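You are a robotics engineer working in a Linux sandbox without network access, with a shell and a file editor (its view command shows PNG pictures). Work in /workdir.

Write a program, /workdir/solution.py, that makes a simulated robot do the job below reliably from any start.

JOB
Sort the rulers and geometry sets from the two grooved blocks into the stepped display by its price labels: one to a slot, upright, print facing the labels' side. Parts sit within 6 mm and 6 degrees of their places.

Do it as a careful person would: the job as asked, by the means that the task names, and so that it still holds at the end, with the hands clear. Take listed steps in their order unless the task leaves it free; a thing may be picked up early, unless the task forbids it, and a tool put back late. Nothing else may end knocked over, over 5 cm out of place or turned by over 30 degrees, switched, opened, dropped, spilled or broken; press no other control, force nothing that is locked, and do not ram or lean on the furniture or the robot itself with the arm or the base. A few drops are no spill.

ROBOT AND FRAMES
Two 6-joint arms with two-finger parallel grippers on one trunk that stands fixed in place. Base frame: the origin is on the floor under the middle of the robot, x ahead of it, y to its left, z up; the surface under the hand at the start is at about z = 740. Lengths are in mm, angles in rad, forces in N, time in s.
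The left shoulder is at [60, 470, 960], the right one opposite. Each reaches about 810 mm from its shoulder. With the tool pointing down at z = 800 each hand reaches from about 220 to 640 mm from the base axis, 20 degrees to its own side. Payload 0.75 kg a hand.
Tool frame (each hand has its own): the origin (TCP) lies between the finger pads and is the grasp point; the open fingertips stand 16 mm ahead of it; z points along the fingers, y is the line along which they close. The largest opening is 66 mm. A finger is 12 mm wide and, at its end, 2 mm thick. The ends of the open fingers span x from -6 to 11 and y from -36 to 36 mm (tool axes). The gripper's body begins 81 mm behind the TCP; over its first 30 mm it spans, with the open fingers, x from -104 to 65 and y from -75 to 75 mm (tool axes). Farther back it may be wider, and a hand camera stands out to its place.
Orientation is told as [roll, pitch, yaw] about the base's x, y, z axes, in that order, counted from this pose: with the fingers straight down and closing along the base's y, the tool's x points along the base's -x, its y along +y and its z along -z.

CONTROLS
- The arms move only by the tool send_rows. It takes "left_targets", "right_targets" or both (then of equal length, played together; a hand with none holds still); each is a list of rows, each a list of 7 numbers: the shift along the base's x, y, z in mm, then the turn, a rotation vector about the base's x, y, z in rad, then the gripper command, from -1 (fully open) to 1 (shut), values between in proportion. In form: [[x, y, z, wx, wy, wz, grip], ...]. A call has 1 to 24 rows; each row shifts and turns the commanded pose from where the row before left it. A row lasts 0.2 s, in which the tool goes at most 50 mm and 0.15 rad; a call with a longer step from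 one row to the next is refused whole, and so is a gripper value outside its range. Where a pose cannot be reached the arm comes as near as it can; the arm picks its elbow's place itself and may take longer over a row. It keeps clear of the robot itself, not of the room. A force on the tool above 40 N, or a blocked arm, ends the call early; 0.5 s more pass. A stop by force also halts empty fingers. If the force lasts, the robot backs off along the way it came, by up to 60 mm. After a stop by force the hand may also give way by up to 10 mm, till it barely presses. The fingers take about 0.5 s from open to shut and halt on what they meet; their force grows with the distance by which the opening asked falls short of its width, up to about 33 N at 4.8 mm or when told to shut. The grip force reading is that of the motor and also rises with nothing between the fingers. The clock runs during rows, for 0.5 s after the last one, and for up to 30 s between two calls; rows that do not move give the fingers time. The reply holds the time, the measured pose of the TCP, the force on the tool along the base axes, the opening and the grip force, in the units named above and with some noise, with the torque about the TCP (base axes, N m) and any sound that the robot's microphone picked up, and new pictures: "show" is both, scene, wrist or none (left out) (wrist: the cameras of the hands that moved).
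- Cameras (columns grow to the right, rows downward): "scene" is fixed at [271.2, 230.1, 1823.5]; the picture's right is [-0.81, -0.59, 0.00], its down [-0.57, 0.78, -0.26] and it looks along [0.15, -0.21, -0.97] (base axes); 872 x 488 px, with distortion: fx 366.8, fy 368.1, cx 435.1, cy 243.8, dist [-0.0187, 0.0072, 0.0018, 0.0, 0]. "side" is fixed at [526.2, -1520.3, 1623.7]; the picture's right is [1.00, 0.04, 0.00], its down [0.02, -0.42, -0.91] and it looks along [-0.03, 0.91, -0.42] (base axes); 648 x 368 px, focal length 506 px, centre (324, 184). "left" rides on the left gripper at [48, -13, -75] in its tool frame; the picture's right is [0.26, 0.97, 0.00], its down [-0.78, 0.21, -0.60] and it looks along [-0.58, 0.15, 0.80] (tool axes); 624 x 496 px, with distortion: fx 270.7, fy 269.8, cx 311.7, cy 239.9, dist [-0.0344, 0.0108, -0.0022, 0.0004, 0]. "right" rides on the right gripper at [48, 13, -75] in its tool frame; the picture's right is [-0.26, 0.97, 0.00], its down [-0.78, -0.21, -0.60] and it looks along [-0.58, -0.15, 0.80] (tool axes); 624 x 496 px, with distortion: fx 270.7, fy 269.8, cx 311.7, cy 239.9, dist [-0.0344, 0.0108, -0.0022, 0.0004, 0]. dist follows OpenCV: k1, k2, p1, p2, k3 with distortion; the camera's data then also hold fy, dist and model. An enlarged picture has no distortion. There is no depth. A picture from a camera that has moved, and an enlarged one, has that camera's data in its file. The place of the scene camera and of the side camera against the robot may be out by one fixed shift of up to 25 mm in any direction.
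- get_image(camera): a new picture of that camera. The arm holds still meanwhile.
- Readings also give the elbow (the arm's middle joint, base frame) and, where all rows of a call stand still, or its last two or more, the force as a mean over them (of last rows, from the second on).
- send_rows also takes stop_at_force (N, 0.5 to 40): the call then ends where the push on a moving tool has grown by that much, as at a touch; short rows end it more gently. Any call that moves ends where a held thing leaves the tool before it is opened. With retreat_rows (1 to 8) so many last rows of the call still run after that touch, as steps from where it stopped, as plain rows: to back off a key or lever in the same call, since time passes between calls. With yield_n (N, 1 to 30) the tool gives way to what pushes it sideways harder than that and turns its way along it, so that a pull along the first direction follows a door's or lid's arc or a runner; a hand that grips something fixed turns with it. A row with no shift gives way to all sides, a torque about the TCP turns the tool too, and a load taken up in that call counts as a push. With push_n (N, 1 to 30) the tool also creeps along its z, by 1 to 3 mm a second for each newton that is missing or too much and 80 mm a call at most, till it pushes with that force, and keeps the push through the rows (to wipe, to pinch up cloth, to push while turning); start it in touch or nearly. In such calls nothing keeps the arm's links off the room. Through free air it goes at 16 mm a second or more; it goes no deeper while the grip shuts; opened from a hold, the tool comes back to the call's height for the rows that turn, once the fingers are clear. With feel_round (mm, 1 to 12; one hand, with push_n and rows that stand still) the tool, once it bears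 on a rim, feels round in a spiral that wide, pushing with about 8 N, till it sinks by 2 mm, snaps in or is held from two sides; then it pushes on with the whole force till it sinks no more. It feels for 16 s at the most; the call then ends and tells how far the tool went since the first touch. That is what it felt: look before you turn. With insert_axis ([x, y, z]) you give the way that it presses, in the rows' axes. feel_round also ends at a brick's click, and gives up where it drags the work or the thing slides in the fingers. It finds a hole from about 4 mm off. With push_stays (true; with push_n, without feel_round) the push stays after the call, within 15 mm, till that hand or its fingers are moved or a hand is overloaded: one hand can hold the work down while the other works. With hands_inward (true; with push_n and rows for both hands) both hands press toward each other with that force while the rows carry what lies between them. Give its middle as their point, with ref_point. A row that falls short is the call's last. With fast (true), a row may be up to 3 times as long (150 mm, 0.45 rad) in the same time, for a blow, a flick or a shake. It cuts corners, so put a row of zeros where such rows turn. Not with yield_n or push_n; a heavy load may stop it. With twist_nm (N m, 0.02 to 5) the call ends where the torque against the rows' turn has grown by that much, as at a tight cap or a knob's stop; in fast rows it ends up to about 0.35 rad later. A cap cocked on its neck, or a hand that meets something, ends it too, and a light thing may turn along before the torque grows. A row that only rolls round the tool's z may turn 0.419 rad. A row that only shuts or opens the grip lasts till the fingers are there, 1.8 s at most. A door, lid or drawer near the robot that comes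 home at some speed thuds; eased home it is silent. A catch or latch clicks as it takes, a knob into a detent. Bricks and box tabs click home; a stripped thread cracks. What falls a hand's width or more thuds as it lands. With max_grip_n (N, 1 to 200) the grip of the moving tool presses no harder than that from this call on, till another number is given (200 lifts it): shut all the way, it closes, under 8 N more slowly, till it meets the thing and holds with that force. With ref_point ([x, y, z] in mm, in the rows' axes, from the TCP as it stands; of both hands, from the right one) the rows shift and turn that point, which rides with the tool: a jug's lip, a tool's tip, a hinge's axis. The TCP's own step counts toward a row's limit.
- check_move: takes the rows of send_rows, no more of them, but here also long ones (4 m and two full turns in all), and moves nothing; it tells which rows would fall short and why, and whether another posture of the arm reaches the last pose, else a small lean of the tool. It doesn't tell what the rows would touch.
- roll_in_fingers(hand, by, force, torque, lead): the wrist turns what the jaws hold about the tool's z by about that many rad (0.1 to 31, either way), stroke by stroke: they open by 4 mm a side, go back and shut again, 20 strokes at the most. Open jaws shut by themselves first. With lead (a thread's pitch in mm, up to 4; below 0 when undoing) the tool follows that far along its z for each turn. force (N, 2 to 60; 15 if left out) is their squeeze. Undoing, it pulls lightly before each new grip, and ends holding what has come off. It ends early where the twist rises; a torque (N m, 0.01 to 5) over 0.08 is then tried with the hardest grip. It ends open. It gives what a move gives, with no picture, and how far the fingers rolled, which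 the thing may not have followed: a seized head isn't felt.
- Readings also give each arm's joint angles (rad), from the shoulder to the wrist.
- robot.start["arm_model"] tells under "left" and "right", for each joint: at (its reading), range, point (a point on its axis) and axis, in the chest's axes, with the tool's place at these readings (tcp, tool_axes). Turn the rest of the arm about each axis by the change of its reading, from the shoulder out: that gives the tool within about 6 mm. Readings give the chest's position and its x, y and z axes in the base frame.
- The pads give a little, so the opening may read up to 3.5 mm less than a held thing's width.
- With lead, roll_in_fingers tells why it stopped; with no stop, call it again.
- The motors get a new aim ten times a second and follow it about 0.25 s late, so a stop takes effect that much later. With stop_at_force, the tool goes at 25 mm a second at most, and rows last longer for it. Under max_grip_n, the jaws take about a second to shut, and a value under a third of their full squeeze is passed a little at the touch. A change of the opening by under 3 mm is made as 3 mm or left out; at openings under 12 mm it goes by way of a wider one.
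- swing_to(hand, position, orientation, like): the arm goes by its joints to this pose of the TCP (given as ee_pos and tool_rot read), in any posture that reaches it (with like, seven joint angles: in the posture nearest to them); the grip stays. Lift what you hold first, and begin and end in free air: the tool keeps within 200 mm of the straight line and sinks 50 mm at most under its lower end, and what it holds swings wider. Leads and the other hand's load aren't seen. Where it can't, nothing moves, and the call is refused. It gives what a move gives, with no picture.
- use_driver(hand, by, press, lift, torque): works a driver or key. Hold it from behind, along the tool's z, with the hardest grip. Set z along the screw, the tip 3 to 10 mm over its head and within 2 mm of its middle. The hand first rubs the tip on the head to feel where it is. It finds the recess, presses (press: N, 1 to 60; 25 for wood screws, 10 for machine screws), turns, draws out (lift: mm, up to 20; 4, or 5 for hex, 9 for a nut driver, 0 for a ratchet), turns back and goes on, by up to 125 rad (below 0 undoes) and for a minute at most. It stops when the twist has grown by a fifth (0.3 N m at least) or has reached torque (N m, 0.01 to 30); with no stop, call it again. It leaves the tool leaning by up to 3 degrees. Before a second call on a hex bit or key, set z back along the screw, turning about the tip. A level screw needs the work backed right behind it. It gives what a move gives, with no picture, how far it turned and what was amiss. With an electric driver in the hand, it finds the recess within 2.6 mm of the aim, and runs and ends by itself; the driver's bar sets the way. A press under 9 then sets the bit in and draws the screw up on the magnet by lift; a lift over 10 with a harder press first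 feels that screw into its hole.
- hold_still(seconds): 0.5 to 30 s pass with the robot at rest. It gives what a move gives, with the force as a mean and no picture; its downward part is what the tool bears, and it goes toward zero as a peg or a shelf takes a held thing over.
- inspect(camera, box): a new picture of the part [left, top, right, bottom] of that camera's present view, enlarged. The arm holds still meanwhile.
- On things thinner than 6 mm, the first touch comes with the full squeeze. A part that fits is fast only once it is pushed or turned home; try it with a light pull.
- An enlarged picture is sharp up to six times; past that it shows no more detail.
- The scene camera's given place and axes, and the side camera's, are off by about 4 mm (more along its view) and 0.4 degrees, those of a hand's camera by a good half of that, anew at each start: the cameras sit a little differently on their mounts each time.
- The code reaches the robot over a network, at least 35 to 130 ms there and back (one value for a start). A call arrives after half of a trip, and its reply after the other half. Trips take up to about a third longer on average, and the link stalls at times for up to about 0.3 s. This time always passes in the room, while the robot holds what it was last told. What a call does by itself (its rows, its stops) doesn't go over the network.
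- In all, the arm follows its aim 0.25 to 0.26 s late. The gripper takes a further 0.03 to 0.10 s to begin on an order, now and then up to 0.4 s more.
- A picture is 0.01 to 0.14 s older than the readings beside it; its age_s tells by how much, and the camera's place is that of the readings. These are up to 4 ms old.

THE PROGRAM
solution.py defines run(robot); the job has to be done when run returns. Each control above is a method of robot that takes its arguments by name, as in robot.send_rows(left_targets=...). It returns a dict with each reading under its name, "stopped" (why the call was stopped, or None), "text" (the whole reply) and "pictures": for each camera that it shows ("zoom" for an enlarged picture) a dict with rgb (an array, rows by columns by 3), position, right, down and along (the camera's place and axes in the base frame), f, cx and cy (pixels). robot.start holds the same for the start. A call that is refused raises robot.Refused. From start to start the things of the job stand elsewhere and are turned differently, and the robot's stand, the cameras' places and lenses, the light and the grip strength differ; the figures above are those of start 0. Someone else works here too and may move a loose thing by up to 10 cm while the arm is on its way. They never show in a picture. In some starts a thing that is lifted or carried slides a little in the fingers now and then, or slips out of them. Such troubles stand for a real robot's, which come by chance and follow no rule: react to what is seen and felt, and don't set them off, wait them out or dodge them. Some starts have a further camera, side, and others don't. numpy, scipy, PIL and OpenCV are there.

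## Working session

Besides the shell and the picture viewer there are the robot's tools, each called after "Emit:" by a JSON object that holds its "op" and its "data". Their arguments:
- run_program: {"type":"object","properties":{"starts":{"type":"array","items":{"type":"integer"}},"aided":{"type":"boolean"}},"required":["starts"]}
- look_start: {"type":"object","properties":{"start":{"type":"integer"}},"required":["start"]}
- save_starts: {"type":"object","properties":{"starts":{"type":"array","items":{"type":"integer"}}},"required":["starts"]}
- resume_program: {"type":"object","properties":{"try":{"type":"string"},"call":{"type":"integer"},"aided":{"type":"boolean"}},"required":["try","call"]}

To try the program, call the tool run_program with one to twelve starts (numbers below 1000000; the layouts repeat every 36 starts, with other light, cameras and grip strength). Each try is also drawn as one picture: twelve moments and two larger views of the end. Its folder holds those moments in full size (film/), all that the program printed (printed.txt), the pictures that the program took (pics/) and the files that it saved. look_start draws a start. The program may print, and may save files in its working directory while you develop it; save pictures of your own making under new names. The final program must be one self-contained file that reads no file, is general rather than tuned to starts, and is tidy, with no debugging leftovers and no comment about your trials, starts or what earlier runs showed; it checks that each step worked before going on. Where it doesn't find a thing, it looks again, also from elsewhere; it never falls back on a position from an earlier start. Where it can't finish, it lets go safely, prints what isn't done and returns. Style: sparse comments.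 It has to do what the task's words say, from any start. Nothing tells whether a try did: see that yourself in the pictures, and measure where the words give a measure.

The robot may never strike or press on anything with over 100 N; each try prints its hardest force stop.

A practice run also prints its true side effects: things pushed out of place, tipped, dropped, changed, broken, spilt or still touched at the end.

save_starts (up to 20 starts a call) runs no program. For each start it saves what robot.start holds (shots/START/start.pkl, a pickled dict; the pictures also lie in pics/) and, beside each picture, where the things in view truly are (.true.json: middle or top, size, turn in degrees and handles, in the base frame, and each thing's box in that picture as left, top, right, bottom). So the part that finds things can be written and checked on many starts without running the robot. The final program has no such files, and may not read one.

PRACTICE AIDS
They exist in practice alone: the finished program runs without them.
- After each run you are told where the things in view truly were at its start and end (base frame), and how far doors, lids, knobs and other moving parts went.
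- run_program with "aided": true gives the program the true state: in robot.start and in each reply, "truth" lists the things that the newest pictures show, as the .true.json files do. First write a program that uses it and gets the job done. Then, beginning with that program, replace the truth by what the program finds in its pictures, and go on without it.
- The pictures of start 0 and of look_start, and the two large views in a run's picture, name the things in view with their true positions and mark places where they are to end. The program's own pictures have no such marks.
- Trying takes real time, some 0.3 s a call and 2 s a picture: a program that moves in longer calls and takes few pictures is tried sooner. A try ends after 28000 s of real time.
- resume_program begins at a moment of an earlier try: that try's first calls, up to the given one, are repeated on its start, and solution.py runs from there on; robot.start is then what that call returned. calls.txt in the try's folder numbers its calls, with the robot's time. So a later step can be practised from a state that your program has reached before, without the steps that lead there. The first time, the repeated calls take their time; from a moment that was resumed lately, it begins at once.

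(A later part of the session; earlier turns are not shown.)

```bash
cd /workdir/dev && sed -n 900,1400p built.py
```

```text
    def scores(angle):
        M = cv2.getRotationMatrix2D(centre, np.degrees(angle), 1) - [[0, 0, side * fine], [0, 0, side * fine]]
        liking = nearness - 0.04 * min(1, (angle / 0.02) ** 2) - 0.4 * abs(angle)
        return cv2.matchTemplate(cv2.warpAffine(image, M, size), model, cv2.TM_CCORR) * liking / energy

    angles = np.arange(-swing, swing + 1e-6, 0.014)
    best = angles[np.argmax([scores(a).max() for a in angles])]
    angles = best + np.linspace(-0.01, 0.01, 9)
    maps = np.array([scores(a) for a in angles])
    k, v, u = np.unravel_index(maps.argmax(), maps.shape)
    move = pose(pivot, about(1, angles[k])) @ pose(np.array([u / fine - reach, 0, reach - v / fine]) - pivot)
    return T @ move, float(maps.max())


def most_lean(kind):
    return (2 * GROOVE_HALF[1] - (4.5 if kind == 'geometry set' else 3.0)) / GROOVE_DEPTH


def in_groove(kind, groove, lean, x=0.0):
    """The pose, in a block's frame, of an item that leans to one side of a groove (1 or -1) or stands straight (0)."""
    angle = lean * most_lean(kind)
    return pose([x, GROOVE_Y[groove] - angle * GROOVE_DEPTH / 2, BLOCK_TOP - GROOVE_DEPTH], about(0, -angle))


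def groove_scores(view, block, kind, groove, lean, fine=1.5):
    """How well an item fits along a groove, facing one way and the other (2 x places), and the places."""
    width, _, height = SIZES[kind]
    T, low = block @ in_groove(kind, groove, lean), GROOVE_DEPTH + 2
    half = int(GROOVE_HALF[0]) + 1 + RIM
    image = flat_traits(view, T, -half, half, low, height + RIM, fine)
    behind = (view.eye - T[:3, 3]) @ T[:3, 1] > 0
    models = pattern(kind, behind, fine)[:len(image)], pattern(kind, not behind, fine)[:len(image), ::-1]
    scores = np.array([cv2.matchTemplate(image[:len(m)], np.ascontiguousarray(m), cv2.TM_CCORR)[0] / (m ** 2).sum()
                       for m in models])
    return scores, np.arange(scores.shape[1]) / fine - half + width / 2 + RIM


class Survey:
    """Adds up what pictures show of the items in a block."""

    def __init__(self):
        self.sums, self.places, self.sights = {}, {}, []

    def add(self, view, block):
        self.sights.append(unit(view.eye - apply(block, 135 * UP)))
        for key in itertools.product(SIZES, range(len(GROOVE_Y)), (-1, 0, 1)):
            scores, self.places[key[0]] = groove_scores(view, block, *key)
            self.sums[key] = self.sums.get(key, 0) + scores * (1 if key[2] else 0.8)

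    def findings(self):
        """Score, kind and pose in the block of what may stand in it, the best first."""
        scores, found = {key: total / len(self.sights) for key, total in self.sums.items()}, []
        while True:
            kind, groove, lean = key = max(scores, key=lambda key: scores[key].max())
            face, k = np.unravel_index(scores[key].argmax(), scores[key].shape)
            if scores[key][face, k] < 0.03:
                return found
            T = in_groove(kind, groove, lean, self.places[kind][k])
            found.append((scores[key][face, k], kind, turned_over(T) if face else T))
            for (other, g, _), score in scores.items():
                if g == groove:
                    score[:, np.abs(self.places[other] - T[0, 3]) < (SIZES[kind][0] + SIZES[other][0]) / 2 - 3] = 0


# ---------------------------------------------------------------- calibration

# Joint offsets, sag, the shoulder's place and the camera's mount.
ARM_SPREAD = np.r_[0.025, 0.012, 0.012, 0.05, 0.035, 0.05, [0.004] * 4, [1.5] * 3, [2.5] * 3, [0.005] * 3]
BLOCKS = ('left block', 'right block')
THINGS = ('display', *BLOCKS)


def gravity_levers(q):
    fore, roll, bend = q[..., 1] + q[..., 2], q[..., 3], q[..., 4]
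    return np.stack([0.6 * (np.sin(q[..., 1] + 0.2) + np.sin(fore)), np.sin(fore),
                     -np.sin(fore) * np.sin(bend) * np.sin(roll),
                     np.sin(fore) * np.cos(bend) * np.cos(roll) + np.cos(fore) * np.sin(bend)], -1)


class Calibration:
    """A Kalman filter over the errors of the arms and cameras, and the places of the things."""

    def __init__(self):
        self.reset()

    def reset(self):
        spreads = {'left': ARM_SPREAD, 'right': ARM_SPREAD, 'scene': [15] * 3 + [0.01] * 3,
                   **{name: [100, 100, 1] for name in THINGS}}
        ends = np.cumsum([len(s) for s in spreads.values()])
        self.part = {name: np.arange(end - len(s), end) for (name, s), end in zip(spreads.items(), ends)}
        self.P = np.diag(np.concatenate(list(spreads.values())) ** 2)
        self.x = np.zeros(len(self.P))

    def offsets(self, hand, q, x=None):
        p = (self.x if x is None else x)[..., self.part[hand]]
        sag = p[..., 6:10] * gravity_levers(q)
        return p[..., :6] + np.pad(sag, [(0, 0)] * (sag.ndim - 1) + [(1, 1)])

    def tool(self, hand, q, x=None):
        x = self.x if x is None else x
        return shifted(forward(hand, q + self.offsets(hand, q, x)), x[..., self.part[hand][10:13]])

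    def readings_for(self, hand, T):
        q = posture(hand, shifted(T, -self.x[self.part[hand][10:13]]))[0]
        return q - self.offsets(hand, q)

    def camera(self, name, given, x=None):
        p = (self.x if x is None else x)[..., self.part[name][-6:]]
        if name in HANDS:
            given = self.tool(name, posture(name, given @ inverse(CAMERA_MOUNT[name]))[0], x) @ CAMERA_MOUNT[name]
        return given @ pose(p[..., :3], turn(p[..., 3:]))

    def thing(self, name, x=None):
        p = (self.x if x is None else x)[..., self.part[name]]
        return pose(p * [1, 1, 0] + TABLE * UP, about(2, p[..., 2]))

    def put(self, name, T, spread):
        k = self.part[name]
        self.x[k] = *T[:2, 3], yaw_of(T)
        self.P[k], self.P[:, k] = 0, 0
        self.loosen(name, spread)

    def loosen(self, name, spread):
        k = self.part[name]
        self.P[k, k] += np.array([spread, spread, spread / 150]) ** 2

    def misfit(self, name, given, thing, seen, x):
        """How the camera's expected pose against a thing differs from the seen one, and the slopes of that."""
        steps = 1e-3 * np.sqrt(np.diag(self.P))
        xs = x + np.vstack([0 * steps, np.diag(steps)])
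        E = inverse(seen) @ inverse(self.thing(thing, xs)) @ self.camera(name, given, xs)
        e = np.c_[E[:, :3, 3], turn_vector(E[:, :3, :3])]
        return e[0], (e[1:] - e[0]).T / steps

    def doubt(self, name, given, thing):
        """How far, in millimetres, the thing may lie from where this camera expects it."""
        seen = inverse(self.thing(thing)) @ self.camera(name, given)
        _, J = self.misfit(name, given, thing, seen, self.x)
        J = J[:3] + np.cross(J[3:].T, inverse(seen)[:3, 3]).T
        return np.sqrt(np.linalg.eigvalsh(J @ self.P @ J.T)[-1])

    def update(self, name, given, thing, seen, covariance):
        """Takes in a camera pose seen against a thing, unless it is too unlikely."""
        noise = 16 * covariance + np.diag([0.5] * 3 + [0.0014] * 3) ** 2
        x = self.x
        for _ in range(3):
            e, J = self.misfit(name, given, thing, seen, x)
            e = e + J @ (self.x - x)
            S = J @ self.P @ J.T + noise
            K = np.linalg.solve(S, J @ self.P).T
            x = self.x - K @ e
        if e @ np.linalg.solve(S, e) > 28:
            return False
        self.x, self.P = x, self.P - K @ S @ K.T
        return True


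# ---------------------------------------------------------------- moving an arm

# A joint starts to move only when its command leads it by this much.
DEAD_BAND = np.array([3.5, 24, 7.5, 3.5, 4.5, 3]) / 1000
SHOULDER_STIFFNESS = 120.0
WIDEST = 66.0
# The opening shows any item but the violet ruler.
THINNEST = 0.8
TOOL_POINTS = ((0, 0, 10), (0, 0, -90), (40, 0, 10))


class Trouble(Exception):
    """A step did not work."""


class Moved(Trouble):
    """A thing is not where it was."""

    def __init__(self, thing):
        super().__init__(f'the {thing} is not where it was')
        self.thing = thing


class Blocked(Trouble):
    """There is no free way."""


class Missed(Trouble):
    """The fingers shut on nothing."""


class Dropped(Trouble):
    """The item is no longer in the hand."""


class Arm:
    def __init__(self, robot, hand, calibration):
        self.robot, self.hand, self.calibration = robot, hand, calibration
        self.slack, self.grip, self.stops, self.partner = np.zeros(6), -1.0, 0, None
        self.read(robot.start)

    @property
    def T(self):
        return self.calibration.tool(self.hand, self.q)

    @property
    def posture(self):
        return self.q + self.calibration.offsets(self.hand, self.q)

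    def read(self, reply):
        rot = Rotation.from_euler('xyz', reply[self.hand + '_tool_rot']).as_matrix()
        q = posture(self.hand, pose(reply[self.hand + '_ee_pos'], rot @ TOOL_DOWN))[0]
        joints = np.delete(reply[self.hand + '_joint angles'], 2)
        self.q = q if np.abs(q - joints).max() < 0.03 else joints
        self.opening = reply[self.hand + '_opening']
        self.force = np.array(reply[self.hand + '_force'])

    def rest(self, reply):
        """An arm at rest creeps toward its command."""
        command = self.q + self.slack
        self.read(reply)
        self.slack = np.clip(command - self.q, -DEAD_BAND, DEAD_BAND)

    def felt_slack(self):
        lever = (links(self.hand, self.q)[1] - shoulder(self.hand)) / 1000
        torque = np.cross(lever, self.force) @ about(2, -SIDE[self.hand] * self.q[0])[:, 1]
        return (0.8 - torque) / SHOULDER_STIFFNESS

    def send(self, rows):
        """Tells whether the rows ran to their end; the joints' friction alone can stop a stretched arm."""
        reply = self.robot.send_rows(**{self.hand + '_targets': rows})
        self.read(reply)
        self.partner.rest(reply)
        stop = reply['stopped']
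        self.stops = self.stops + 1 if stop else 0
        if stop:
            self.slack = np.zeros(6)
            if 'force' not in stop and 'block' not in stop:
                raise Dropped(f'what the {self.hand} hand held has left it')
            if self.stops > 3:
                raise Trouble(f'the {self.hand} arm is held up')
        return not stop and not any('out of reach' in name for name in reply)

    def rows_for(self, step, least=1):
        n = least + int(max(np.linalg.norm(step[:3]) / 49, np.linalg.norm(step[3:]) / 0.147))
        return [[*(step / n).tolist(), self.grip]] * n

    def drive(self, postures):
        """Goes through these joint readings, leading each joint across its dead band."""
        q, slack, rows, due = self.q, self.slack, [], []
        last = forward(self.hand, q + slack)
        for target in postures:
            lead = np.clip(slack + 15 * (target - q), -0.8 * DEAD_BAND, 0.8 * DEAD_BAND)
            slack = np.where(target > q, np.maximum(slack, lead), np.minimum(slack, lead))
            q, T = target, forward(self.hand, target + slack)
            new = self.rows_for(step_between(last, T))
            rows += new
            due += list(between(last, T, np.arange(1, len(new) + 1) / len(new)))
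            last = T
        near = np.abs(np.array(postures) - self.q).max() < 0.12
        for k in range(0, len(rows), 24):
            if not self.send(rows[k:k + 24]) or gap(forward(self.hand, self.q), due[k:k + 24][-1])[0] > 45:
                return False
        self.slack = np.clip(slack + (q - self.q if near else 0.25 * slack), -DEAD_BAND, DEAD_BAND)
        self.slack[1] = (self.slack[1] + np.clip(self.felt_slack(), -DEAD_BAND[1], DEAD_BAND[1])) / 2
        return True

    def follow(self, path):
        """Runs along dense postures, slowly at both ends."""
        path = path - self.calibration.offsets(self.hand, path)
        T = forward(self.hand, path)
        turns = np.linalg.norm(turn_vector(T[1:, :3, :3] @ np.swapaxes(T[:-1, :3, :3], 1, 2)), axis=1)
        effort = np.maximum.reduce([np.linalg.norm(np.diff(T[:, :3, 3], axis=0), axis=1) / 40, turns / 0.13,
                                    np.abs(np.diff(path, axis=0)).max(1) / 0.16])
        done = np.cumsum(effort)
        time = np.r_[0, np.cumsum(effort / np.clip(0.3 + 0.35 * np.minimum(done, done[-1] - done), 0, 1))]
        ticks = np.linspace(0, time[-1], int(time[-1]) + 2)[1:]
        return self.drive(np.stack([np.interp(ticks, time, joint) for joint in path.T], 1))

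    def step_to(self, goal, rows=2):
        way = between(self.T, goal, np.arange(1, rows + 1) / rows)
        self.drive(self.calibration.readings_for(self.hand, way))

    def shift(self, step):
        """Shifts and turns the commanded pose by itself, wherever the tool is."""
        return self.send(self.rows_for(np.asarray(step, float), 2))

    def haul(self, goal):
        """Moves against a load: the command leads the tool as far as that takes, and is eased at the end."""
        start, lead = self.T, step_between(forward(self.hand, self.q), forward(self.hand, self.q + self.slack))
        way = step_between(start, goal)[:3]
        for _ in range(30):
            before = self.T
            done = step_between(start, before)[:3] @ way / (way @ way)
            if done > 1 - 2 / np.linalg.norm(way) or np.linalg.norm(lead[:3]) > 55:
                break
            step = step_between(before, between(start, goal, [min(done + 6 / np.linalg.norm(way), 1.02)])[0])
            step[2] *= 0.3
            whole = self.shift(step)
            lead = (lead + step - step_between(before, self.T)) * whole
        self.shift(-lead)
        self.slack = np.zeros(6)

    def miss(self, goal, points=TOOL_POINTS):
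        return np.linalg.norm(apply(self.T, points) - apply(goal, points), axis=1).max()

    def glide(self, goal, step=15.0, within=1.5, points=TOOL_POINTS):
        """Goes straight, in short calls that each begin where the tool really is."""
        start = self.T
        n = int(self.miss(goal, points) / step) + 1
        for T in between(start, goal, np.arange(1, n + 1) / n):
            self.step_to(T)
        for _ in range(4):
            if self.miss(goal, points) > within:
                self.step_to(goal, 1)

    def open_to(self, width):
        self.grip = 1 - 2 * width / WIDEST
        for _ in range(4):
            if self.send([[0, 0, 0, 0, 0, 0, self.grip]] * 2):
                return


# ---------------------------------------------------------------- the room

PARKED = {hand: pose([120, 230 * s, 1100], about(2, -0.9 * s) @ TOOL_DOWN) for hand, s in SIDE.items()}


def room_boxes(left):
    """The table, the robot's stand with the arms' bases, and bounds that keep the hands near the things."""
    here = np.eye(4)
    return [box(here, [720, 0, TABLE - 200], [500, 1500, 200]), box(here, [-10, 0, 640], [195, 620, 200]),
            box(here, [-200, 0, 1300], [45, 45, 600]), box(here, [0, left + 200, 1200], [1500, 200, 600]),
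            box(here, [600, -1000, 800], [500, 280, 200]), box(here, [500, 0, 1700], [900, 1500, 200]),
            box(here, [1100, 0, 1200], [200, 1500, 600]),
            *(box(here, shoulder(hand) - [25, 0, 55], [115, 90, 60]) for hand in HANDS)]


def sign_box(sign, display):
    """The sign, or all the room where it may stand if it was not seen."""
    half = SIGN_HALF + 8
    if sign is None:
        sign, half = on_table(max(footprint('display', display)[:, 0].max() + 15, 620), display[1, 3], 0), half + 100
    return box(sign @ pose(R=about(1, SIGN_LEAN)), [94, 0, 150], [100, half, 150])


def looking(hand, eyes, target, rolls, lift=0.34):
    """Tool poses whose camera shows the target from these places, above the fingers."""
    sight = unit(target - eyes)
    across = unit(np.cross(sight, UP + 1e-6))
    R = np.stack([across, np.cross(sight, across), sight], -1) @ about(2, rolls) @ about(0, -np.asarray(lift))
    return pose(eyes, R) @ inverse(CAMERA_MOUNT[hand])


def seat(slot):
    return pose(slot_mouth(slot) - SLOT_DEPTH * UP)


def standing_box(kind, T, in_display):
    return item_box(kind, T, 4.0 if in_display else 1.0)


class Item:
    def __init__(self, kind, holder, local):
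        self.kind, self.holder, self.local = kind, holder, local
        self.home, self.slot = (holder, local), None
        # How much better the print has fitted the way round that it is taken to be than the other way.
        self.trust = 0.02


class World:
    """The robot and what it knows of the things around it."""

    def __init__(self, robot):
        self.robot, self.calibration = robot, Calibration()
        self.arms = {hand: Arm(robot, hand, self.calibration) for hand in HANDS}
        for hand, arm in self.arms.items():
            arm.partner = self.arms[OTHER[hand]]
        self.items, self.column_kinds = [], list(SIZES)
        self.sign, self.left_wall = None, 600.0
        # Whether it has to be found out anew what stands in the blocks.
        self.stale = True
        self.rng = np.random.default_rng(0)

    def frame(self, name):
        return self.arms[name].T if name in HANDS else self.calibration.thing(name)

    def pose(self, item):
        return self.frame(item.holder) @ item.local

    def hand_to(self, item, holder):
        item.local, item.holder = inverse(self.frame(holder)) @ self.pose(item), holder

    def held(self, *hands):
        return next((item for item in self.items if item.holder in hands), None)

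    def empty_slots(self):
        return [slot for slot in SLOTS if all(item.slot != slot for item in self.items)]

    def missing_kinds(self):
        """One entry for each slot that no known item is there for."""
        kinds = [self.column_kinds[column] for column, _ in SLOTS]
        for item in self.items:
            kinds.remove(item.kind)
        return kinds

    def room(self):
        return room_boxes(self.left_wall) + [self.sign]

    def solids(self):
        return [solid for name in THINGS for solid in solid_boxes(shape_of(name), self.frame(name))]

    def fixed_boxes(self):
        return self.room() + self.solids()

    def bound(self, name):
        """A box round a thing with all that may stand in it."""
        half = [DISPLAY_HALF[0], DISPLAY_HALF[1] + 10, 150] if name == 'display' else [*np.add(BLOCK_HALF, [0, 5]), 125]
        return box(self.frame(name), half[2] * UP, half)

    def rough_boxes(self):
        return self.room() + [self.bound(name) for name in THINGS]

    def item_boxes(self, without=None):
        return [standing_box(item.kind, self.pose(item), item.holder == 'display')
                for item in self.items if item.holder in THINGS and item is not without]

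    def boxes(self, without=None):
        if self.sign is None:
            return room_boxes(self.left_wall) + [box(np.eye(4), [620, 0, TABLE], [390, 700, 250]),
                                                 box(np.eye(4), [820, 0, TABLE], [200, 500, 290])]
        return self.fixed_boxes() + self.item_boxes(without) + [self.bound(name) for name in BLOCKS if self.stale]

    def screens(self, wanted=lambda item: True):
        """The items, as boxes that hide what lies behind them."""
        return [item_box(item.kind, self.pose(item), 1.0) for item in self.items if wanted(item)]

    def carried(self, hand, bare=False):
        item, balls = self.held(hand), hand_balls(hand, max(self.arms[hand].opening, 3))
        return balls if item is None or bare else np.vstack([balls, item_balls(item.kind, item.local)])

    def body(self, hand, T=None, bare=False):
        """An arm's balls, as it stands or with its tool at T."""
        q = self.arms[hand].posture if T is None else posture(hand, T)[0]
        centres, radii = arm_balls(hand, q, self.carried(hand, bare))
        return centres[0], radii

    def space(self, hand, coming=()):
        """The room for an arm, also beside the coming tool poses of the other one."""
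        bodies = [self.body(OTHER[hand], T) for T in (None, *coming)]
        return Space(hand, self.carried(hand), self.boxes(), tuple(np.concatenate(part) for part in zip(*bodies)))

    def way(self, hand, T):
        q, ok = posture(hand, T)
        return route(self.space(hand), self.arms[hand].posture, q, self.rng) if ok else None

    def try_go(self, hand, T):
        for _ in range(4):
            if self.arms[hand].miss(T) < 6:
                return True
            path = self.way(hand, T)
            if path is None:
                break
            if self.arms[hand].follow(path):
                return True
        return False

    def park(self, hand):
        if not self.try_go(hand, PARKED[hand]):
            raise Blocked(f'the {hand} arm has no free way back')

    def withdraw(self, hand):
        """Leaves a place where the things are no longer known: straight up as far as need be, then home."""
        arm = self.arms[hand]
        low = (apply(arm.T, self.carried(hand)[:, :3])[:, 2]).min()
        q, ok = posture(hand, shifted(arm.T, np.arange(0, max(TABLE + 310 - low, 0), 8)[:, None] * UP))
        if ok.any():
            ok &= Space(hand, self.carried(hand), self.room(), self.body(OTHER[hand])).clearance(q) > 10
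        if np.cumprod(ok).sum() > 2:
            arm.follow(q[:np.cumprod(ok).sum()])
        self.try_go(hand, PARKED[hand])

    def go(self, hand, T, then=()):
        """Moves a hand to T; the other one makes room if it is in the way, now or of the poses that follow."""
        q = posture(hand, np.array([T, *then]))[0]
        crowded = ball_gaps(*arm_balls(hand, q, self.carried(hand)), *self.body(OTHER[hand])).min() < 30
        if not crowded and self.try_go(hand, T):
            return
        self.try_go(OTHER[hand], PARKED[OTHER[hand]])
        if not self.try_go(hand, T):
            raise Blocked(f'the {hand} arm has no free way')


# ---------------------------------------------------------------- grasps and the order of work

PAD = np.array([1.5, 0.0, 10.0])
PICK_OPENING, RELEASE_OPENING, PASS_OPENING = 22.0, 14.0, 34.0
BACK_OFF, LIFT, HOVER = 42.0, 62.0, 18.0
LEAST_CLEARANCE = 4.5
PASS_COST, SCREEN_COST = 3.0, 1.0


def grasp_poses(kind):
    """Tool poses in an item's frame: the fingers on its faces, the hand slanted in its plane."""
```

```bash
cd /workdir/dev && sed -n 1400,1920p built.py
```

```text
    """Tool poses in an item's frame: the fingers on its faces, the hand slanted in its plane."""
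    width, _, height = SIZES[kind]
    spots = [(slant, height - 18) for slant in range(-90, 91, 15)]
    spots += [(slant, height - drop) for slant in (-90, -75, 75, 90) for drop in (55, 95)]
    spots += [(slant, 22) for slant in (-135, -90, 90, 135, 180)]
    grasps = []
    for (slant, z), flip in itertools.product(spots, (0, np.pi)):
        R = about(1, np.radians(slant)) @ about(2, flip) @ TOOL_DOWN
        grasps.append(pose([(17 - width / 2) * R[0, 2], 0, z] - R @ PAD, R))
    return np.array(grasps)


GRASPS = {kind: grasp_poses(kind) for kind in SIZES}
HOLDS = [(hand, g) for hand in HANDS for g in range(len(GRASPS['long ruler']))]


def station_poses(count=500):
    """Poses of an item's middle where it may pass from hand to hand."""
    rng = np.random.default_rng(0)
    R = turn(rng.normal(size=(count, 3)) * [0.9, 0.9, 0]) @ about(2, rng.uniform(0, 2 * np.pi, count))
    return pose(rng.uniform([170, -160, 1010], [430, 160, 1250], (count, 3)), R)


STATIONS = {kind: station_poses() @ pose([0, 0, -size[2] / 2]) for kind, size in SIZES.items()}


def backed(T, distance=BACK_OFF):
    return T @ pose([0, 0, -distance])


def upright(T):
    return pose(T[:3, 3], about(2, yaw_of(T)))


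def easing(hand, tool, hinge, most):
    """A small turn about a hinge's x axis that brings the wrist nearer where it would be too far."""
    wrist = backed(tool, HAND_LENGTH)[..., :3, 3]
    gain = (np.cross(hinge[..., :3, 0], wrist - hinge[..., :3, 3]) * unit(wrist - shoulder(hand))).sum(-1)
    angle = np.maximum(stretch(hand, tool) - 582, 0) * gain / (gain ** 2 + 60 ** 2)
    return hinge @ pose(R=about(0, -np.clip(angle, -most, most))) @ inverse(hinge)


def taking(hand, T, grasps):
    """Tool poses that take an item which stands in a groove at T."""
    at = T @ grasps
    return easing(hand, backed(at), at @ pose(PAD), 0.2) @ at


def drawing(hand, kind, T, grasps):
    """Tool poses from which it is drawn straight up, within its play in the groove."""
    at, hinge = upright(T) @ grasps, upright(T) @ pose(GROOVE_DEPTH / 2 * UP)
    return easing(hand, shifted(at, LIFT * UP), hinge, 0.8 * most_lean(kind)) @ at


def strain(q):
    return (np.maximum(0, 1 - np.minimum(q - LOW, HIGH - q) / ROOM) ** 2).sum(-1)


def tightness(clearance):
    return np.where(clearance < LEAST_CLEARANCE, np.inf, 4 * np.maximum(0, 1 - clearance / 18) ** 2)


def sweep(hand, phases, boxes):
    """Strain, and clearance from each box, of moves given as (tool poses, balls) for each of their phases."""
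    qs, oks = zip(*[posture(hand, T) for T, _ in phases])
    ok = np.all(oks, 0) & (np.abs(np.diff(qs, axis=0)).max((0, 2), initial=0) < 0.5)
    cost, clear = np.full(len(ok), np.inf), np.full((len(ok), len(boxes)), 99.0)
    if ok.any():
        cost[ok] = 0
        for q, (_, balls) in zip(qs, phases):
            centres, radii = arm_balls(hand, q[ok], balls)
            cost[ok] = np.maximum(cost[ok], strain(q[ok]) + tightness(own_gaps(centres, radii, balls) + 1))
            clear[ok] = np.minimum(clear[ok], box_gaps(centres[:, :-3], radii[:-3], boxes))
    return cost, clear


def site_options(kind, grasps, T, boxes, picking=False):
    """For each hand and grasp: strain and clearances of taking an item that stands at T, or of leaving it there."""
    results = []
    for hand in HANDS:
        at, straight = (taking(hand, T, grasps), drawing(hand, kind, T, grasps)) if picking else [T @ grasps] * 2
        fingers = hand_balls(hand, PICK_OPENING if picking else RELEASE_OPENING)
        near = [(backed(at, d), fingers) for d in (BACK_OFF, BACK_OFF / 2, 0)]
        lift = [(shifted(straight, z * UP), hand_balls(hand, 3)) for z in (5, LIFT / 2, LIFT)]
        results.append(sweep(hand, near + lift, boxes))
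    return tuple(np.concatenate(part) for part in zip(*results))


def station_costs(kind, boxes):
    """The cost of each hold at each of the places where an item may pass from hand to hand."""
    balls = item_balls(kind, np.eye(4))
    free = box_gaps(apply(STATIONS[kind], balls[:, :3]), balls[:, 3], boxes).min(1) > 40
    T = (STATIONS[kind][None] @ GRASPS[kind][:, None]).reshape(-1, 4, 4)
    costs = []
    for hand in HANDS:
        cost, clear = sweep(hand, [(backed(T, d), hand_balls(hand, PASS_OPENING)) for d in (BACK_OFF + 15, 0)], boxes)
        costs.append(np.where(free, (cost + tightness(clear.min(1) - 25)).reshape(-1, len(free)), np.inf))
    return np.vstack(costs)


def pass_costs(kind, stations):
    """The cost of passing an item from each hold to each other one."""
    left, right = (hand_balls(hand, PASS_OPENING) for hand in HANDS)
    G, n = GRASPS[kind], len(GRASPS[kind])
    clear = np.min([ball_gaps(apply(backed(G, a), left[:, :3])[:, None], left[:, 3],
                              apply(backed(G, b), right[:, :3])[None], right[:, 3])
                    for a, b in ((0, 0), (BACK_OFF, 0), (0, BACK_OFF))], 0)
    costs = np.full((2 * n, 2 * n), np.inf)
    costs[:n, n:] = PASS_COST + tightness(clear - 10) + (stations[:n, None] + stations[None, n:]).min(-1)
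    costs[n:, :n] = costs[:n, n:].T
    return costs


class Plan:
    """Which item goes to which slot when, and by which holds."""

    def __init__(self, world, earlier=None):
        self.world = world
        self.sites = [item for item in world.items if item.holder != 'display'] + SLOTS
        self.kinds = [world.column_kinds[s[0]] if s in SLOTS else s.kind for s in self.sites]
        self.first_slot = len(self.sites) - len(SLOTS)
        self.homes = [('display', seat(s)) if s in SLOTS else s.home for s in self.sites]
        poses = [world.frame(thing) @ local for thing, local in self.homes]
        boxes = [standing_box(kind, T, s in SLOTS) for s, kind, T in zip(self.sites, self.kinds, poses)]
        self.strain, self.clear = [], []
        for k, (site, kind, T) in enumerate(zip(self.sites, self.kinds, poses)):
            cost, clear = site_options(kind, GRASPS[kind], T, boxes + world.fixed_boxes(), site not in SLOTS)
            clear[:, k] = 99
            self.strain.append(cost)
            self.clear.append(np.c_[clear[:, :len(boxes)], clear[:, len(boxes):].min(1) - 8])
        self.strain, self.clear = np.array(self.strain), np.array(self.clear)
        far = np.array([np.linalg.norm(T[:2, 3]) for T in poses])
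        column = np.array([s[0] if s in SLOTS else np.nan for s in self.sites])
        self.screened_by = (column[:, None] == column) & (far[:, None] > far + 15)
        self.stations = earlier.stations if earlier else {k: station_costs(k, world.rough_boxes()) for k in SIZES}
        self.passes = earlier.passes if earlier else {k: pass_costs(k, self.stations[k]) for k in SIZES}

    def present(self):
        filled = [item.slot for item in self.world.items]
        return np.array([s in filled if s in SLOTS else s.holder in BLOCKS for s in self.sites])

    def costs(self, present):
        return self.strain + tightness(self.clear[:, :, np.r_[present, True]].min(-1))

    def spread(self, kind, costs):
        """Least costs of reaching each hold with no, one, two and three passes."""
        levels = [costs]
        for _ in range(3):
            levels.append((levels[-1][:, None] + self.passes[kind]).min(0))
        return np.array(levels)

    def chain(self, kind, starts, ends, least_passes=0):
        """The cheapest holds in a row, from costs at the first one and at the last one."""
        levels = self.spread(kind, starts)
        totals = np.where(np.arange(len(levels))[:, None] < least_passes, np.inf, levels + ends)
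        n, hold = np.unravel_index(totals.argmin(), totals.shape)
        if np.isinf(totals[n, hold]):
            return None
        holds = [hold]
        for level in levels[:n][::-1]:
            holds.append((level + self.passes[kind][:, holds[-1]]).argmin())
        return holds[::-1]

    def left_out(self, sites, fixed):
        """Which of these sites stay out of reach when they are cleared one after another, but for the fixed ones."""
        standing = np.ones(len(sites), bool)
        while True:
            clear = self.clear[sites][:, :, np.r_[sites[standing], -1]].min(-1)
            free = np.isfinite(self.strain[sites] + tightness(clear)).any(1) & standing & ~fixed
            if not free.any():
                return sites[standing & ~fixed]
            standing &= ~free

    def things_in_the_way(self):
        """The things with sites that cannot be reached in any order."""
        sites, present = np.arange(len(self.sites)), self.present()
        items, slots = np.split(sites, [self.first_slot])
        items = items[present[items]]
        stuck = np.r_[self.left_out(items, ~present[items]), self.left_out(slots, present[slots])]
        return sorted({self.homes[k][0] for k in stuck})

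    def order(self, width=12):
        """Moves (item, slot), as many as can be done, by a beam search; far slots rather come first."""
        first, beam, known = self.first_slot, [(0.0, self.present(), [])], {}
        while True:
            options = {}
            for spent, present, moves in beam:
                costs = self.costs(present)
                reach = {i: self.spread(self.kinds[i], costs[i]).min(0) for i in np.flatnonzero(present[:first])}
                for i, j in itertools.product(reach, first + np.flatnonzero(~present[first:])):
                    cost = spent + (reach[i] + costs[j]).min() + SCREEN_COST * (self.screened_by[:, j] & ~present).sum()
                    if self.kinds[i] == self.kinds[j] and np.isfinite(cost):
                        after = present.copy()
                        after[[i, j]] = False, True
                        if cost < options.get(after.tobytes(), [np.inf])[0]:
                            options[after.tobytes()] = cost, after, moves + [(self.sites[i], self.sites[j])]
            if not options:
                return beam[0][2]
            beam = sorted(options.values(), key=lambda o: o[0] + self.outlook(o[1], known))[:width]

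    def outlook(self, present, known):
        """A guess at what the rest of the work costs."""
        first = self.first_slot
        filled, waiting = present[first:], np.flatnonzero(present[:first])
        if filled.tobytes() not in known:
            costs = self.costs(np.r_[np.zeros(first, bool), filled])
            rest = (50 * len(self.left_out(np.arange(first, len(present)), filled))
                    + np.minimum(costs[first:][~filled].min(1), 50).sum())
            ends = {kind: self.spread(kind, costs[first:][~filled & (np.array(self.kinds[first:]) == kind)]
                                      .min(0, initial=np.inf)).min(0) for kind in SIZES}
            known[filled.tobytes()] = rest, [min((costs[i] + ends[self.kinds[i]]).min() - ends[self.kinds[i]].min(), 50)
                                             if np.isfinite(ends[self.kinds[i]].min()) else 0 for i in range(first)]
        rest, each = known[filled.tobytes()]
        return rest + sum(each[i] for i in waiting)


# ---------------------------------------------------------------- bringing things within reach

TIP = np.array([2.5, 0.0, 16.0])
STEP_WIDTH, STEP_OPENING, STAND_OFF = 42.0, 58.0, 30.0
MOST_SHIFT, MOST_TURN = 45.0, 0.43
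# How far from its middle a thing's weight rests on the table, on average.
BEARING = {'display': 130.0, 'block': 100.0}


@dataclass
class Shove:
    """The display is gripped by its top step and drawn; a block is pushed on a side."""
    thing: str
    point: np.ndarray
    shift: np.ndarray
    after: np.ndarray
    hand: str = None
    tool: np.ndarray = None

    def tool_at(self, fraction, tool, before):
        turned = self.after[:3, :3] @ before[:3, :3].T if self.thing == 'display' else np.eye(3)
        R = turn(fraction * turn_vector(turned)) @ tool[..., :3, :3]
        return pose(self.point + fraction * self.shift - R @ TIP, R)

    def clear_of(self, tool, distance):
        return backed(tool, distance) if self.thing == 'display' else shifted(tool, -distance * unit(self.shift))


def slid(shape, T, point, shift):
    """Where a thing ends on the table when one point of it is shifted."""
    for k in range(4):
        across = np.cross(UP, point + shift * k / 4 - T[:3, 3]) / BEARING[shape]
        move = np.linalg.solve(np.eye(3) + np.outer(across, across), shift / 4)
        T = pose(T[:3, 3] + move, about(2, across @ move / BEARING[shape]) @ T[:3, :3])
    return T


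def handles(thing):
    """Points of a thing by which it can be moved, each with a way to move it."""
    if thing == 'display':
        return [([x, STEP_Y[-1], STEP_Z[-1] - 7], about(2, k * np.pi / 12)[0])
                for x in np.linspace(-168, 168, 9) for k in range(24)]
    return [(about(2, k * np.pi / 2) @ [-BLOCK_HALF[k % 2], along, 25], about(2, k * np.pi / 2 + skew)[:, 0])
            for k in range(4) for along in (-80, -60, -30, 0, 30, 60, 80) for skew in (-0.36, -0.18, 0, 0.18, 0.36)]


def awkwardness(grasps, T):
    """How hard it is to reach the sites on a thing at T, given the top grasps of each in its frame."""
    at = np.array([T @ grasps, shifted(T @ grasps, LIFT * UP)])
    costs = [strain(posture(hand, at)[0] * [1, 1, 1, 1, 1, 0]) + np.maximum(stretch(hand, at) - 590, 0) / 8
             for hand in HANDS]
    return ((np.max(costs, 1) + 2.5 * (1 - grasps[..., 2, 2] ** 2)).min((0, 2)) ** 2).sum()


class Shoves:
    """Finds a small move of the display or of a block that lets more of the work be done."""

    def __init__(self, plan, origins):
        self.plan, self.world, self.origins = plan, plan.world, origins

    def supposing(self, shove):
        world = copy.copy(self.world)
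        world.calibration = copy.deepcopy(world.calibration)
        world.calibration.put(shove.thing, shove.after, 1)
        return world

    def candidates(self, thing):
        world, T = self.world, self.world.frame(thing)
        sites = ([(world.column_kinds[s[0]], seat(s)) for s in SLOTS] if thing == 'display'
                 else [(item.kind, item.local) for item in world.items if item.holder == thing])
        if not sites:
            return []
        grasps = np.array([local @ GRASPS[kind][:26:2] for kind, local in sites])
        now, found = awkwardness(grasps, T), []
        for (point, way), distance in itertools.product(handles(thing), (18, 30, 42, 54, 64, 74)):
            point, shift = apply(T, point), distance * T[:3, :3] @ way
            after = slid(shape_of(thing), T, point, shift)
            moved, turned = gap(after, self.origins[thing])
            if moved + distance / 10 < MOST_SHIFT and turned < MOST_TURN:
                found.append((now - awkwardness(grasps, after) - moved / 100, Shove(thing, point, shift, after)))
        return sorted((f for f in found if f[0] > 0), key=lambda f: -f[0])

    def elbow_room(self, thing, T):
        outline = footprint(shape_of(thing), T) + 20 * UP
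        points = np.linspace(outline, np.roll(outline, 1, 0), 12).reshape(1, -1, 3)
        others = self.world.room()[1:] + [self.world.bound(name) for name in THINGS if name != thing]
        return box_gaps(points, np.zeros(48), others).min()

    def fit_hand(self, shove):
        """Chooses the hand and its pose; tells whether there is any."""
        before, rng = self.world.frame(shove.thing), self.world.rng
        if shove.thing == 'display':
            leans = np.array(list(itertools.product((-0.12, 0, 0.12), np.linspace(-1, 1, 11), (0, np.pi))))
            R = before[:3, :3] @ about(0, leans[:, 0]) @ about(1, leans[:, 1]) @ about(2, leans[:, 2]) @ TOOL_DOWN
            dislike = leans ** 2 @ [25, 0.4, 0]
        else:
            way = unit(shove.shift)
            z = unit(rng.uniform([0.3, -0.7, 0.4], [1.2, 0.7, 1.2], (200, 3)) @ [way, np.cross(UP, way), -UP])
            y = unit(np.cross(z, rng.normal(size=z.shape)))
            R, dislike = np.stack([np.cross(y, z), y, z], -1), 0
        start, best = shove.tool_at(0, pose(R=R), before), 3.0
        for hand in HANDS:
            balls = hand_balls(hand, STEP_OPENING if shove.thing == 'display' else 3)
            rear = balls[balls[:, 2] < -20]
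            a, near = sweep(hand, [(shove.clear_of(start, STAND_OFF), balls), (start, rear)], self.world.boxes())
            b, far = sweep(hand, [(shove.tool_at(1, start, before), rear)], self.supposing(shove).boxes())
            costs = dislike + np.maximum(a, b) + tightness(np.minimum(near, far).min(1) - 3)
            if costs.min() < best:
                best, shove.hand, shove.tool = costs.min(), hand, start[costs.argmin()]
        return shove.hand is not None

    def doable(self, thing):
        """Unlike shoves of a thing that a hand can do, with their gains, the best first."""
        room, given = min(self.elbow_room(thing, self.world.frame(thing)), 8) - 1, []
        for gain, shove in self.candidates(thing):
            like = any(np.dot(gap(shove.after, other.after), [1, 150]) < 8 for other in given)
            if not like and self.elbow_room(thing, shove.after) > room and self.fit_hand(shove):
                given.append(shove)
                yield gain, shove

    def options(self, thing, possible):
        """Shoves of a thing, each with its worth; one that does not suffice may open the way for a second."""
        needed, options = thing in self.plan.things_in_the_way(), []
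        for gain, shove in self.doable(thing):
            plan = Plan(self.supposing(shove), self.plan)
            solved = thing not in plan.things_in_the_way()
            if needed and not solved:
                gain += 0.9 * next(Shoves(plan, self.origins).doable(thing), [0])[0]
            worth = len(plan.order(4)) - possible + (solved / 2 + gain / 30 if needed else min(gain / 30, 0.5))
            options.append((worth, shove))
            if len(options) >= (7 if solved else 24):
                break
        return options

    def best(self, possible):
        """The most useful shove, given how many items can be placed without one; None if none helps."""
        first = self.plan.things_in_the_way()
        for things in (first, [thing for thing in THINGS if thing not in first]):
            options = [option for thing in things for option in self.options(thing, possible)]
            for worth, shove in sorted(options, key=lambda o: -o[0]):
                if worth > 0.6 and self.world.way(shove.hand, shove.clear_of(shove.tool, STAND_OFF)) is not None:
                    return shove
        return None


# ---------------------------------------------------------------- looking

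CAMERAS = ('scene', *HANDS)
FAINT, PLAIN = 0.06, 0.09
POOR_FIT, SURE_FIT = 0.2, 0.42


def corners(T, half):
    return apply(T, np.array(list(itertools.product((-1, 1), repeat=3))) * half)


def face_points(kind, T, margin=0.0):
    width, _, height = SIZES[kind]
    return apply(T, [[x * (width / 2 + margin), 0, z] for x in (-1, 0, 1)
                     for z in np.linspace(-margin, height + margin, 8)])


def apart(sights, taken, most):
    return np.min([np.full(len(sights), most)] + [np.linalg.norm(sights - s, axis=1) for s in taken], 0)


class Eyes:
    """Takes pictures and keeps the world's things and the calibration up to date with them."""

    def __init__(self, world):
        self.world, self.robot, self.calibration = world, world.robot, world.calibration
        self.lenses = {name: View(world.robot.start['pictures'][name]) for name in CAMERAS}

    def imagined(self, camera, T=None):
        """The view of a camera without a picture; of a hand's camera also with the tool at T."""
        world, view = self.world, copy.copy(self.lenses[camera])
        bodies = [world.body(hand, T if hand == camera else None, bare=True) for hand in HANDS]
        if camera in HANDS:
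            q = world.arms[camera].q if T is None else self.calibration.readings_for(camera, T)
            view.given = forward(camera, q) @ CAMERA_MOUNT[camera]
        view.T = self.calibration.camera(camera, view.given)
        view.balls = tuple(np.concatenate(part) for part in zip(*bodies))
        return view

    def photograph(self, camera, points=None):
        """A picture, enlarged on these points where that pays."""
        whole = self.imagined(camera)
        low, high = np.zeros(2), whole.size
        if points is not None:
            pixels = whole.project(points)
            size = whole.size * np.clip(((np.ptp(pixels, axis=0) + 12) / whole.size).max(), 1 / 5, 1)
            low = np.clip((pixels.min(0) + pixels.max(0) - size) / 2, 0, whole.size - size)
            high = low + size
        if high[0] - low[0] > 0.85 * whole.size[0]:
            picture = self.robot.get_image(camera=camera)['pictures'][camera]
        else:
            picture = self.robot.inspect(camera=camera, box=[int(v) for v in (*low, *high)])['pictures']['zoom']
        view = View(picture, whole.balls)
        view.camera, view.T = camera, self.calibration.camera(camera, view.given)
        return view

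    def match(self, view, thing):
        """Finds a thing in a view near where it is expected, and learns from that."""
        view.T = self.calibration.camera(view.camera, view.given)
        doubt, T = self.calibration.doubt(view.camera, view.given, thing), self.world.frame(thing)
        covariance = locate_camera(view, shape_of(thing), T, np.clip(3 * doubt, 6, 90), self.world.screens())
        seen = inverse(T) @ view.T
        matched = covariance is not None and self.calibration.update(view.camera, view.given, thing, seen, covariance)
        view.T = self.world.frame(thing) @ seen if matched else self.calibration.camera(view.camera, view.given)
        return matched

    def observe(self, camera, thing):
        margin = min(3 * self.calibration.doubt(camera, self.imagined(camera).given, thing), 60)
        half = np.r_[np.abs(footprint(shape_of(thing), np.eye(4))[0, :2]), 45]
        outline = corners(self.world.frame(thing) @ pose(45 * UP), half + margin)
        return self.match(self.photograph(camera, outline), thing)

    def edge_count(self, view, thing):
        return len(visible_edges(view, shape_of(thing), self.world.frame(thing), self.world.screens())[0])

    def confirm(self, thing, first):
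        """Checks, with the cameras as they stand, that a thing is still in its place."""
        cameras = [camera for camera in sorted(CAMERAS, key=lambda camera: camera != first)
                   if self.edge_count(self.imagined(camera), thing) > 85]
        if cameras and not any(self.observe(camera, thing) for camera in cameras):
            raise Moved(thing)

    def viewpoints(self, hand, target, distances, elevations, count=1500, coming=(), lifts=(0.15, 0.45)):
        """Free tool poses from which the hand's camera shows the target, and how far the arm is from them."""
        rng = self.world.rng
        around, up = rng.uniform(0, 2 * np.pi, count), rng.uniform(*elevations, count)
        ways = np.c_[np.cos(up) * np.cos(around), np.cos(up) * np.sin(around), np.sin(up)]
        T = looking(hand, target + ways * rng.uniform(*distances, (count, 1)), target,
                    rng.normal(size=count) * 1.2, rng.uniform(*lifts, count))
        q, ok = posture(hand, T)
        ok &= strain(q) < 0.6
        if ok.any():
            ok[ok] = self.world.space(hand, coming).clearance(q[ok]) > 38
        return T[ok], np.linalg.norm((q[ok] - self.world.arms[hand].posture) * LEVER, axis=1)

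    def go_to_best(self, hand, poses, scores):
        return any(self.world.try_go(hand, poses[k]) for k in np.argsort(-np.array(scores))[:4])

    def overviews(self, targets):
        """Whole pictures: from the fixed camera first, then from the free hands, held high."""
        yield self.photograph('scene')
        for target in targets:
            hand = HANDS[int(target[1] < 0)]
            hand = OTHER[hand] if self.world.held(hand) else hand
            poses, travel = self.viewpoints(hand, np.array(target), (480, 620), (0.8, 1.4))
            if self.go_to_best(hand, poses, -travel):
                yield self.photograph(hand)
                self.world.park(hand)

    def map_table(self):
        """Finds the display, the blocks and the sign; gives the things that the fixed camera shows well."""
        world, display, blocks = self.world, None, []
        world.sign = None
        self.calibration.reset()
        for hand, arm in world.arms.items():
            if arm.T[2, 3] < 1095:
                rise = shifted(arm.T, np.linspace(0, 1105 - arm.T[2, 3], 12)[:, None] * UP)
                arm.follow(posture(hand, rise)[0])
        for hand in HANDS:
            world.park(hand)
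        for view in self.overviews([(500, y, TABLE) for y in (50, 350, -300, -50, 450, -400)]):
            display = search_display(view, 15.0) if display is None else display
            blocks += [T for T in search_blocks(view, 15.0) if all(gap(T, other)[0] > 150 for other in blocks)]
            if display is not None and len(blocks) > 1:
                break
        else:
            raise Trouble('the display and the two blocks were not found')
        for thing, T in zip(THINGS, [display] + sorted(blocks[:2], key=lambda T: -T[1, 3])):
            self.calibration.put(thing, T, 20)
        shown = [thing for thing in THINGS if self.observe('scene', thing)]
        world.sign = sign_box(search_sign(self.photograph('scene'), display), display)
        world.left_wall = max(600, world.frame('left block')[1, 3] + 235)
        return shown

    def calibrate(self, hand, thing='display', enough=1.6, most=9):
        """Looks at a thing from postures in which it is least well known."""
        for _ in range(most):
            poses, travel = self.viewpoints(hand, apply(self.world.frame(thing), 60 * UP), (230, 460), (0.45, 1.45))
            views = [self.imagined(hand, T) for T in poses[:60]]
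            doubt = np.array([self.calibration.doubt(hand, view.given, thing) for view in views])
            counts = np.array([self.edge_count(view, thing) for view in views])
            if doubt.max(initial=0) < enough:
                return
            score = np.log(np.minimum(doubt, 10)) + np.minimum(counts, 300) / 150 - travel[:60] / 1500
            if self.go_to_best(hand, poses, score):
                self.observe(hand, thing)

    def relocate(self, thing, reach):
        """Finds a thing that has moved."""
        world, T = self.world, self.world.frame(thing)
        for view in self.overviews([T[:3, 3]] * 3):
            found = seek_thing(view, shape_of(thing), T, reach, world.screens(lambda item: item.holder == thing))
            if found is not None:
                break
        else:
            raise Trouble(f'the {thing} was not found again')
        self.calibration.put(thing, found, 4)
        self.match(view, thing)
        hand = HANDS[int(found[1, 3] < 0)]
        self.calibrate(OTHER[hand] if world.held(hand) else hand, thing, 1.8, 3)
```

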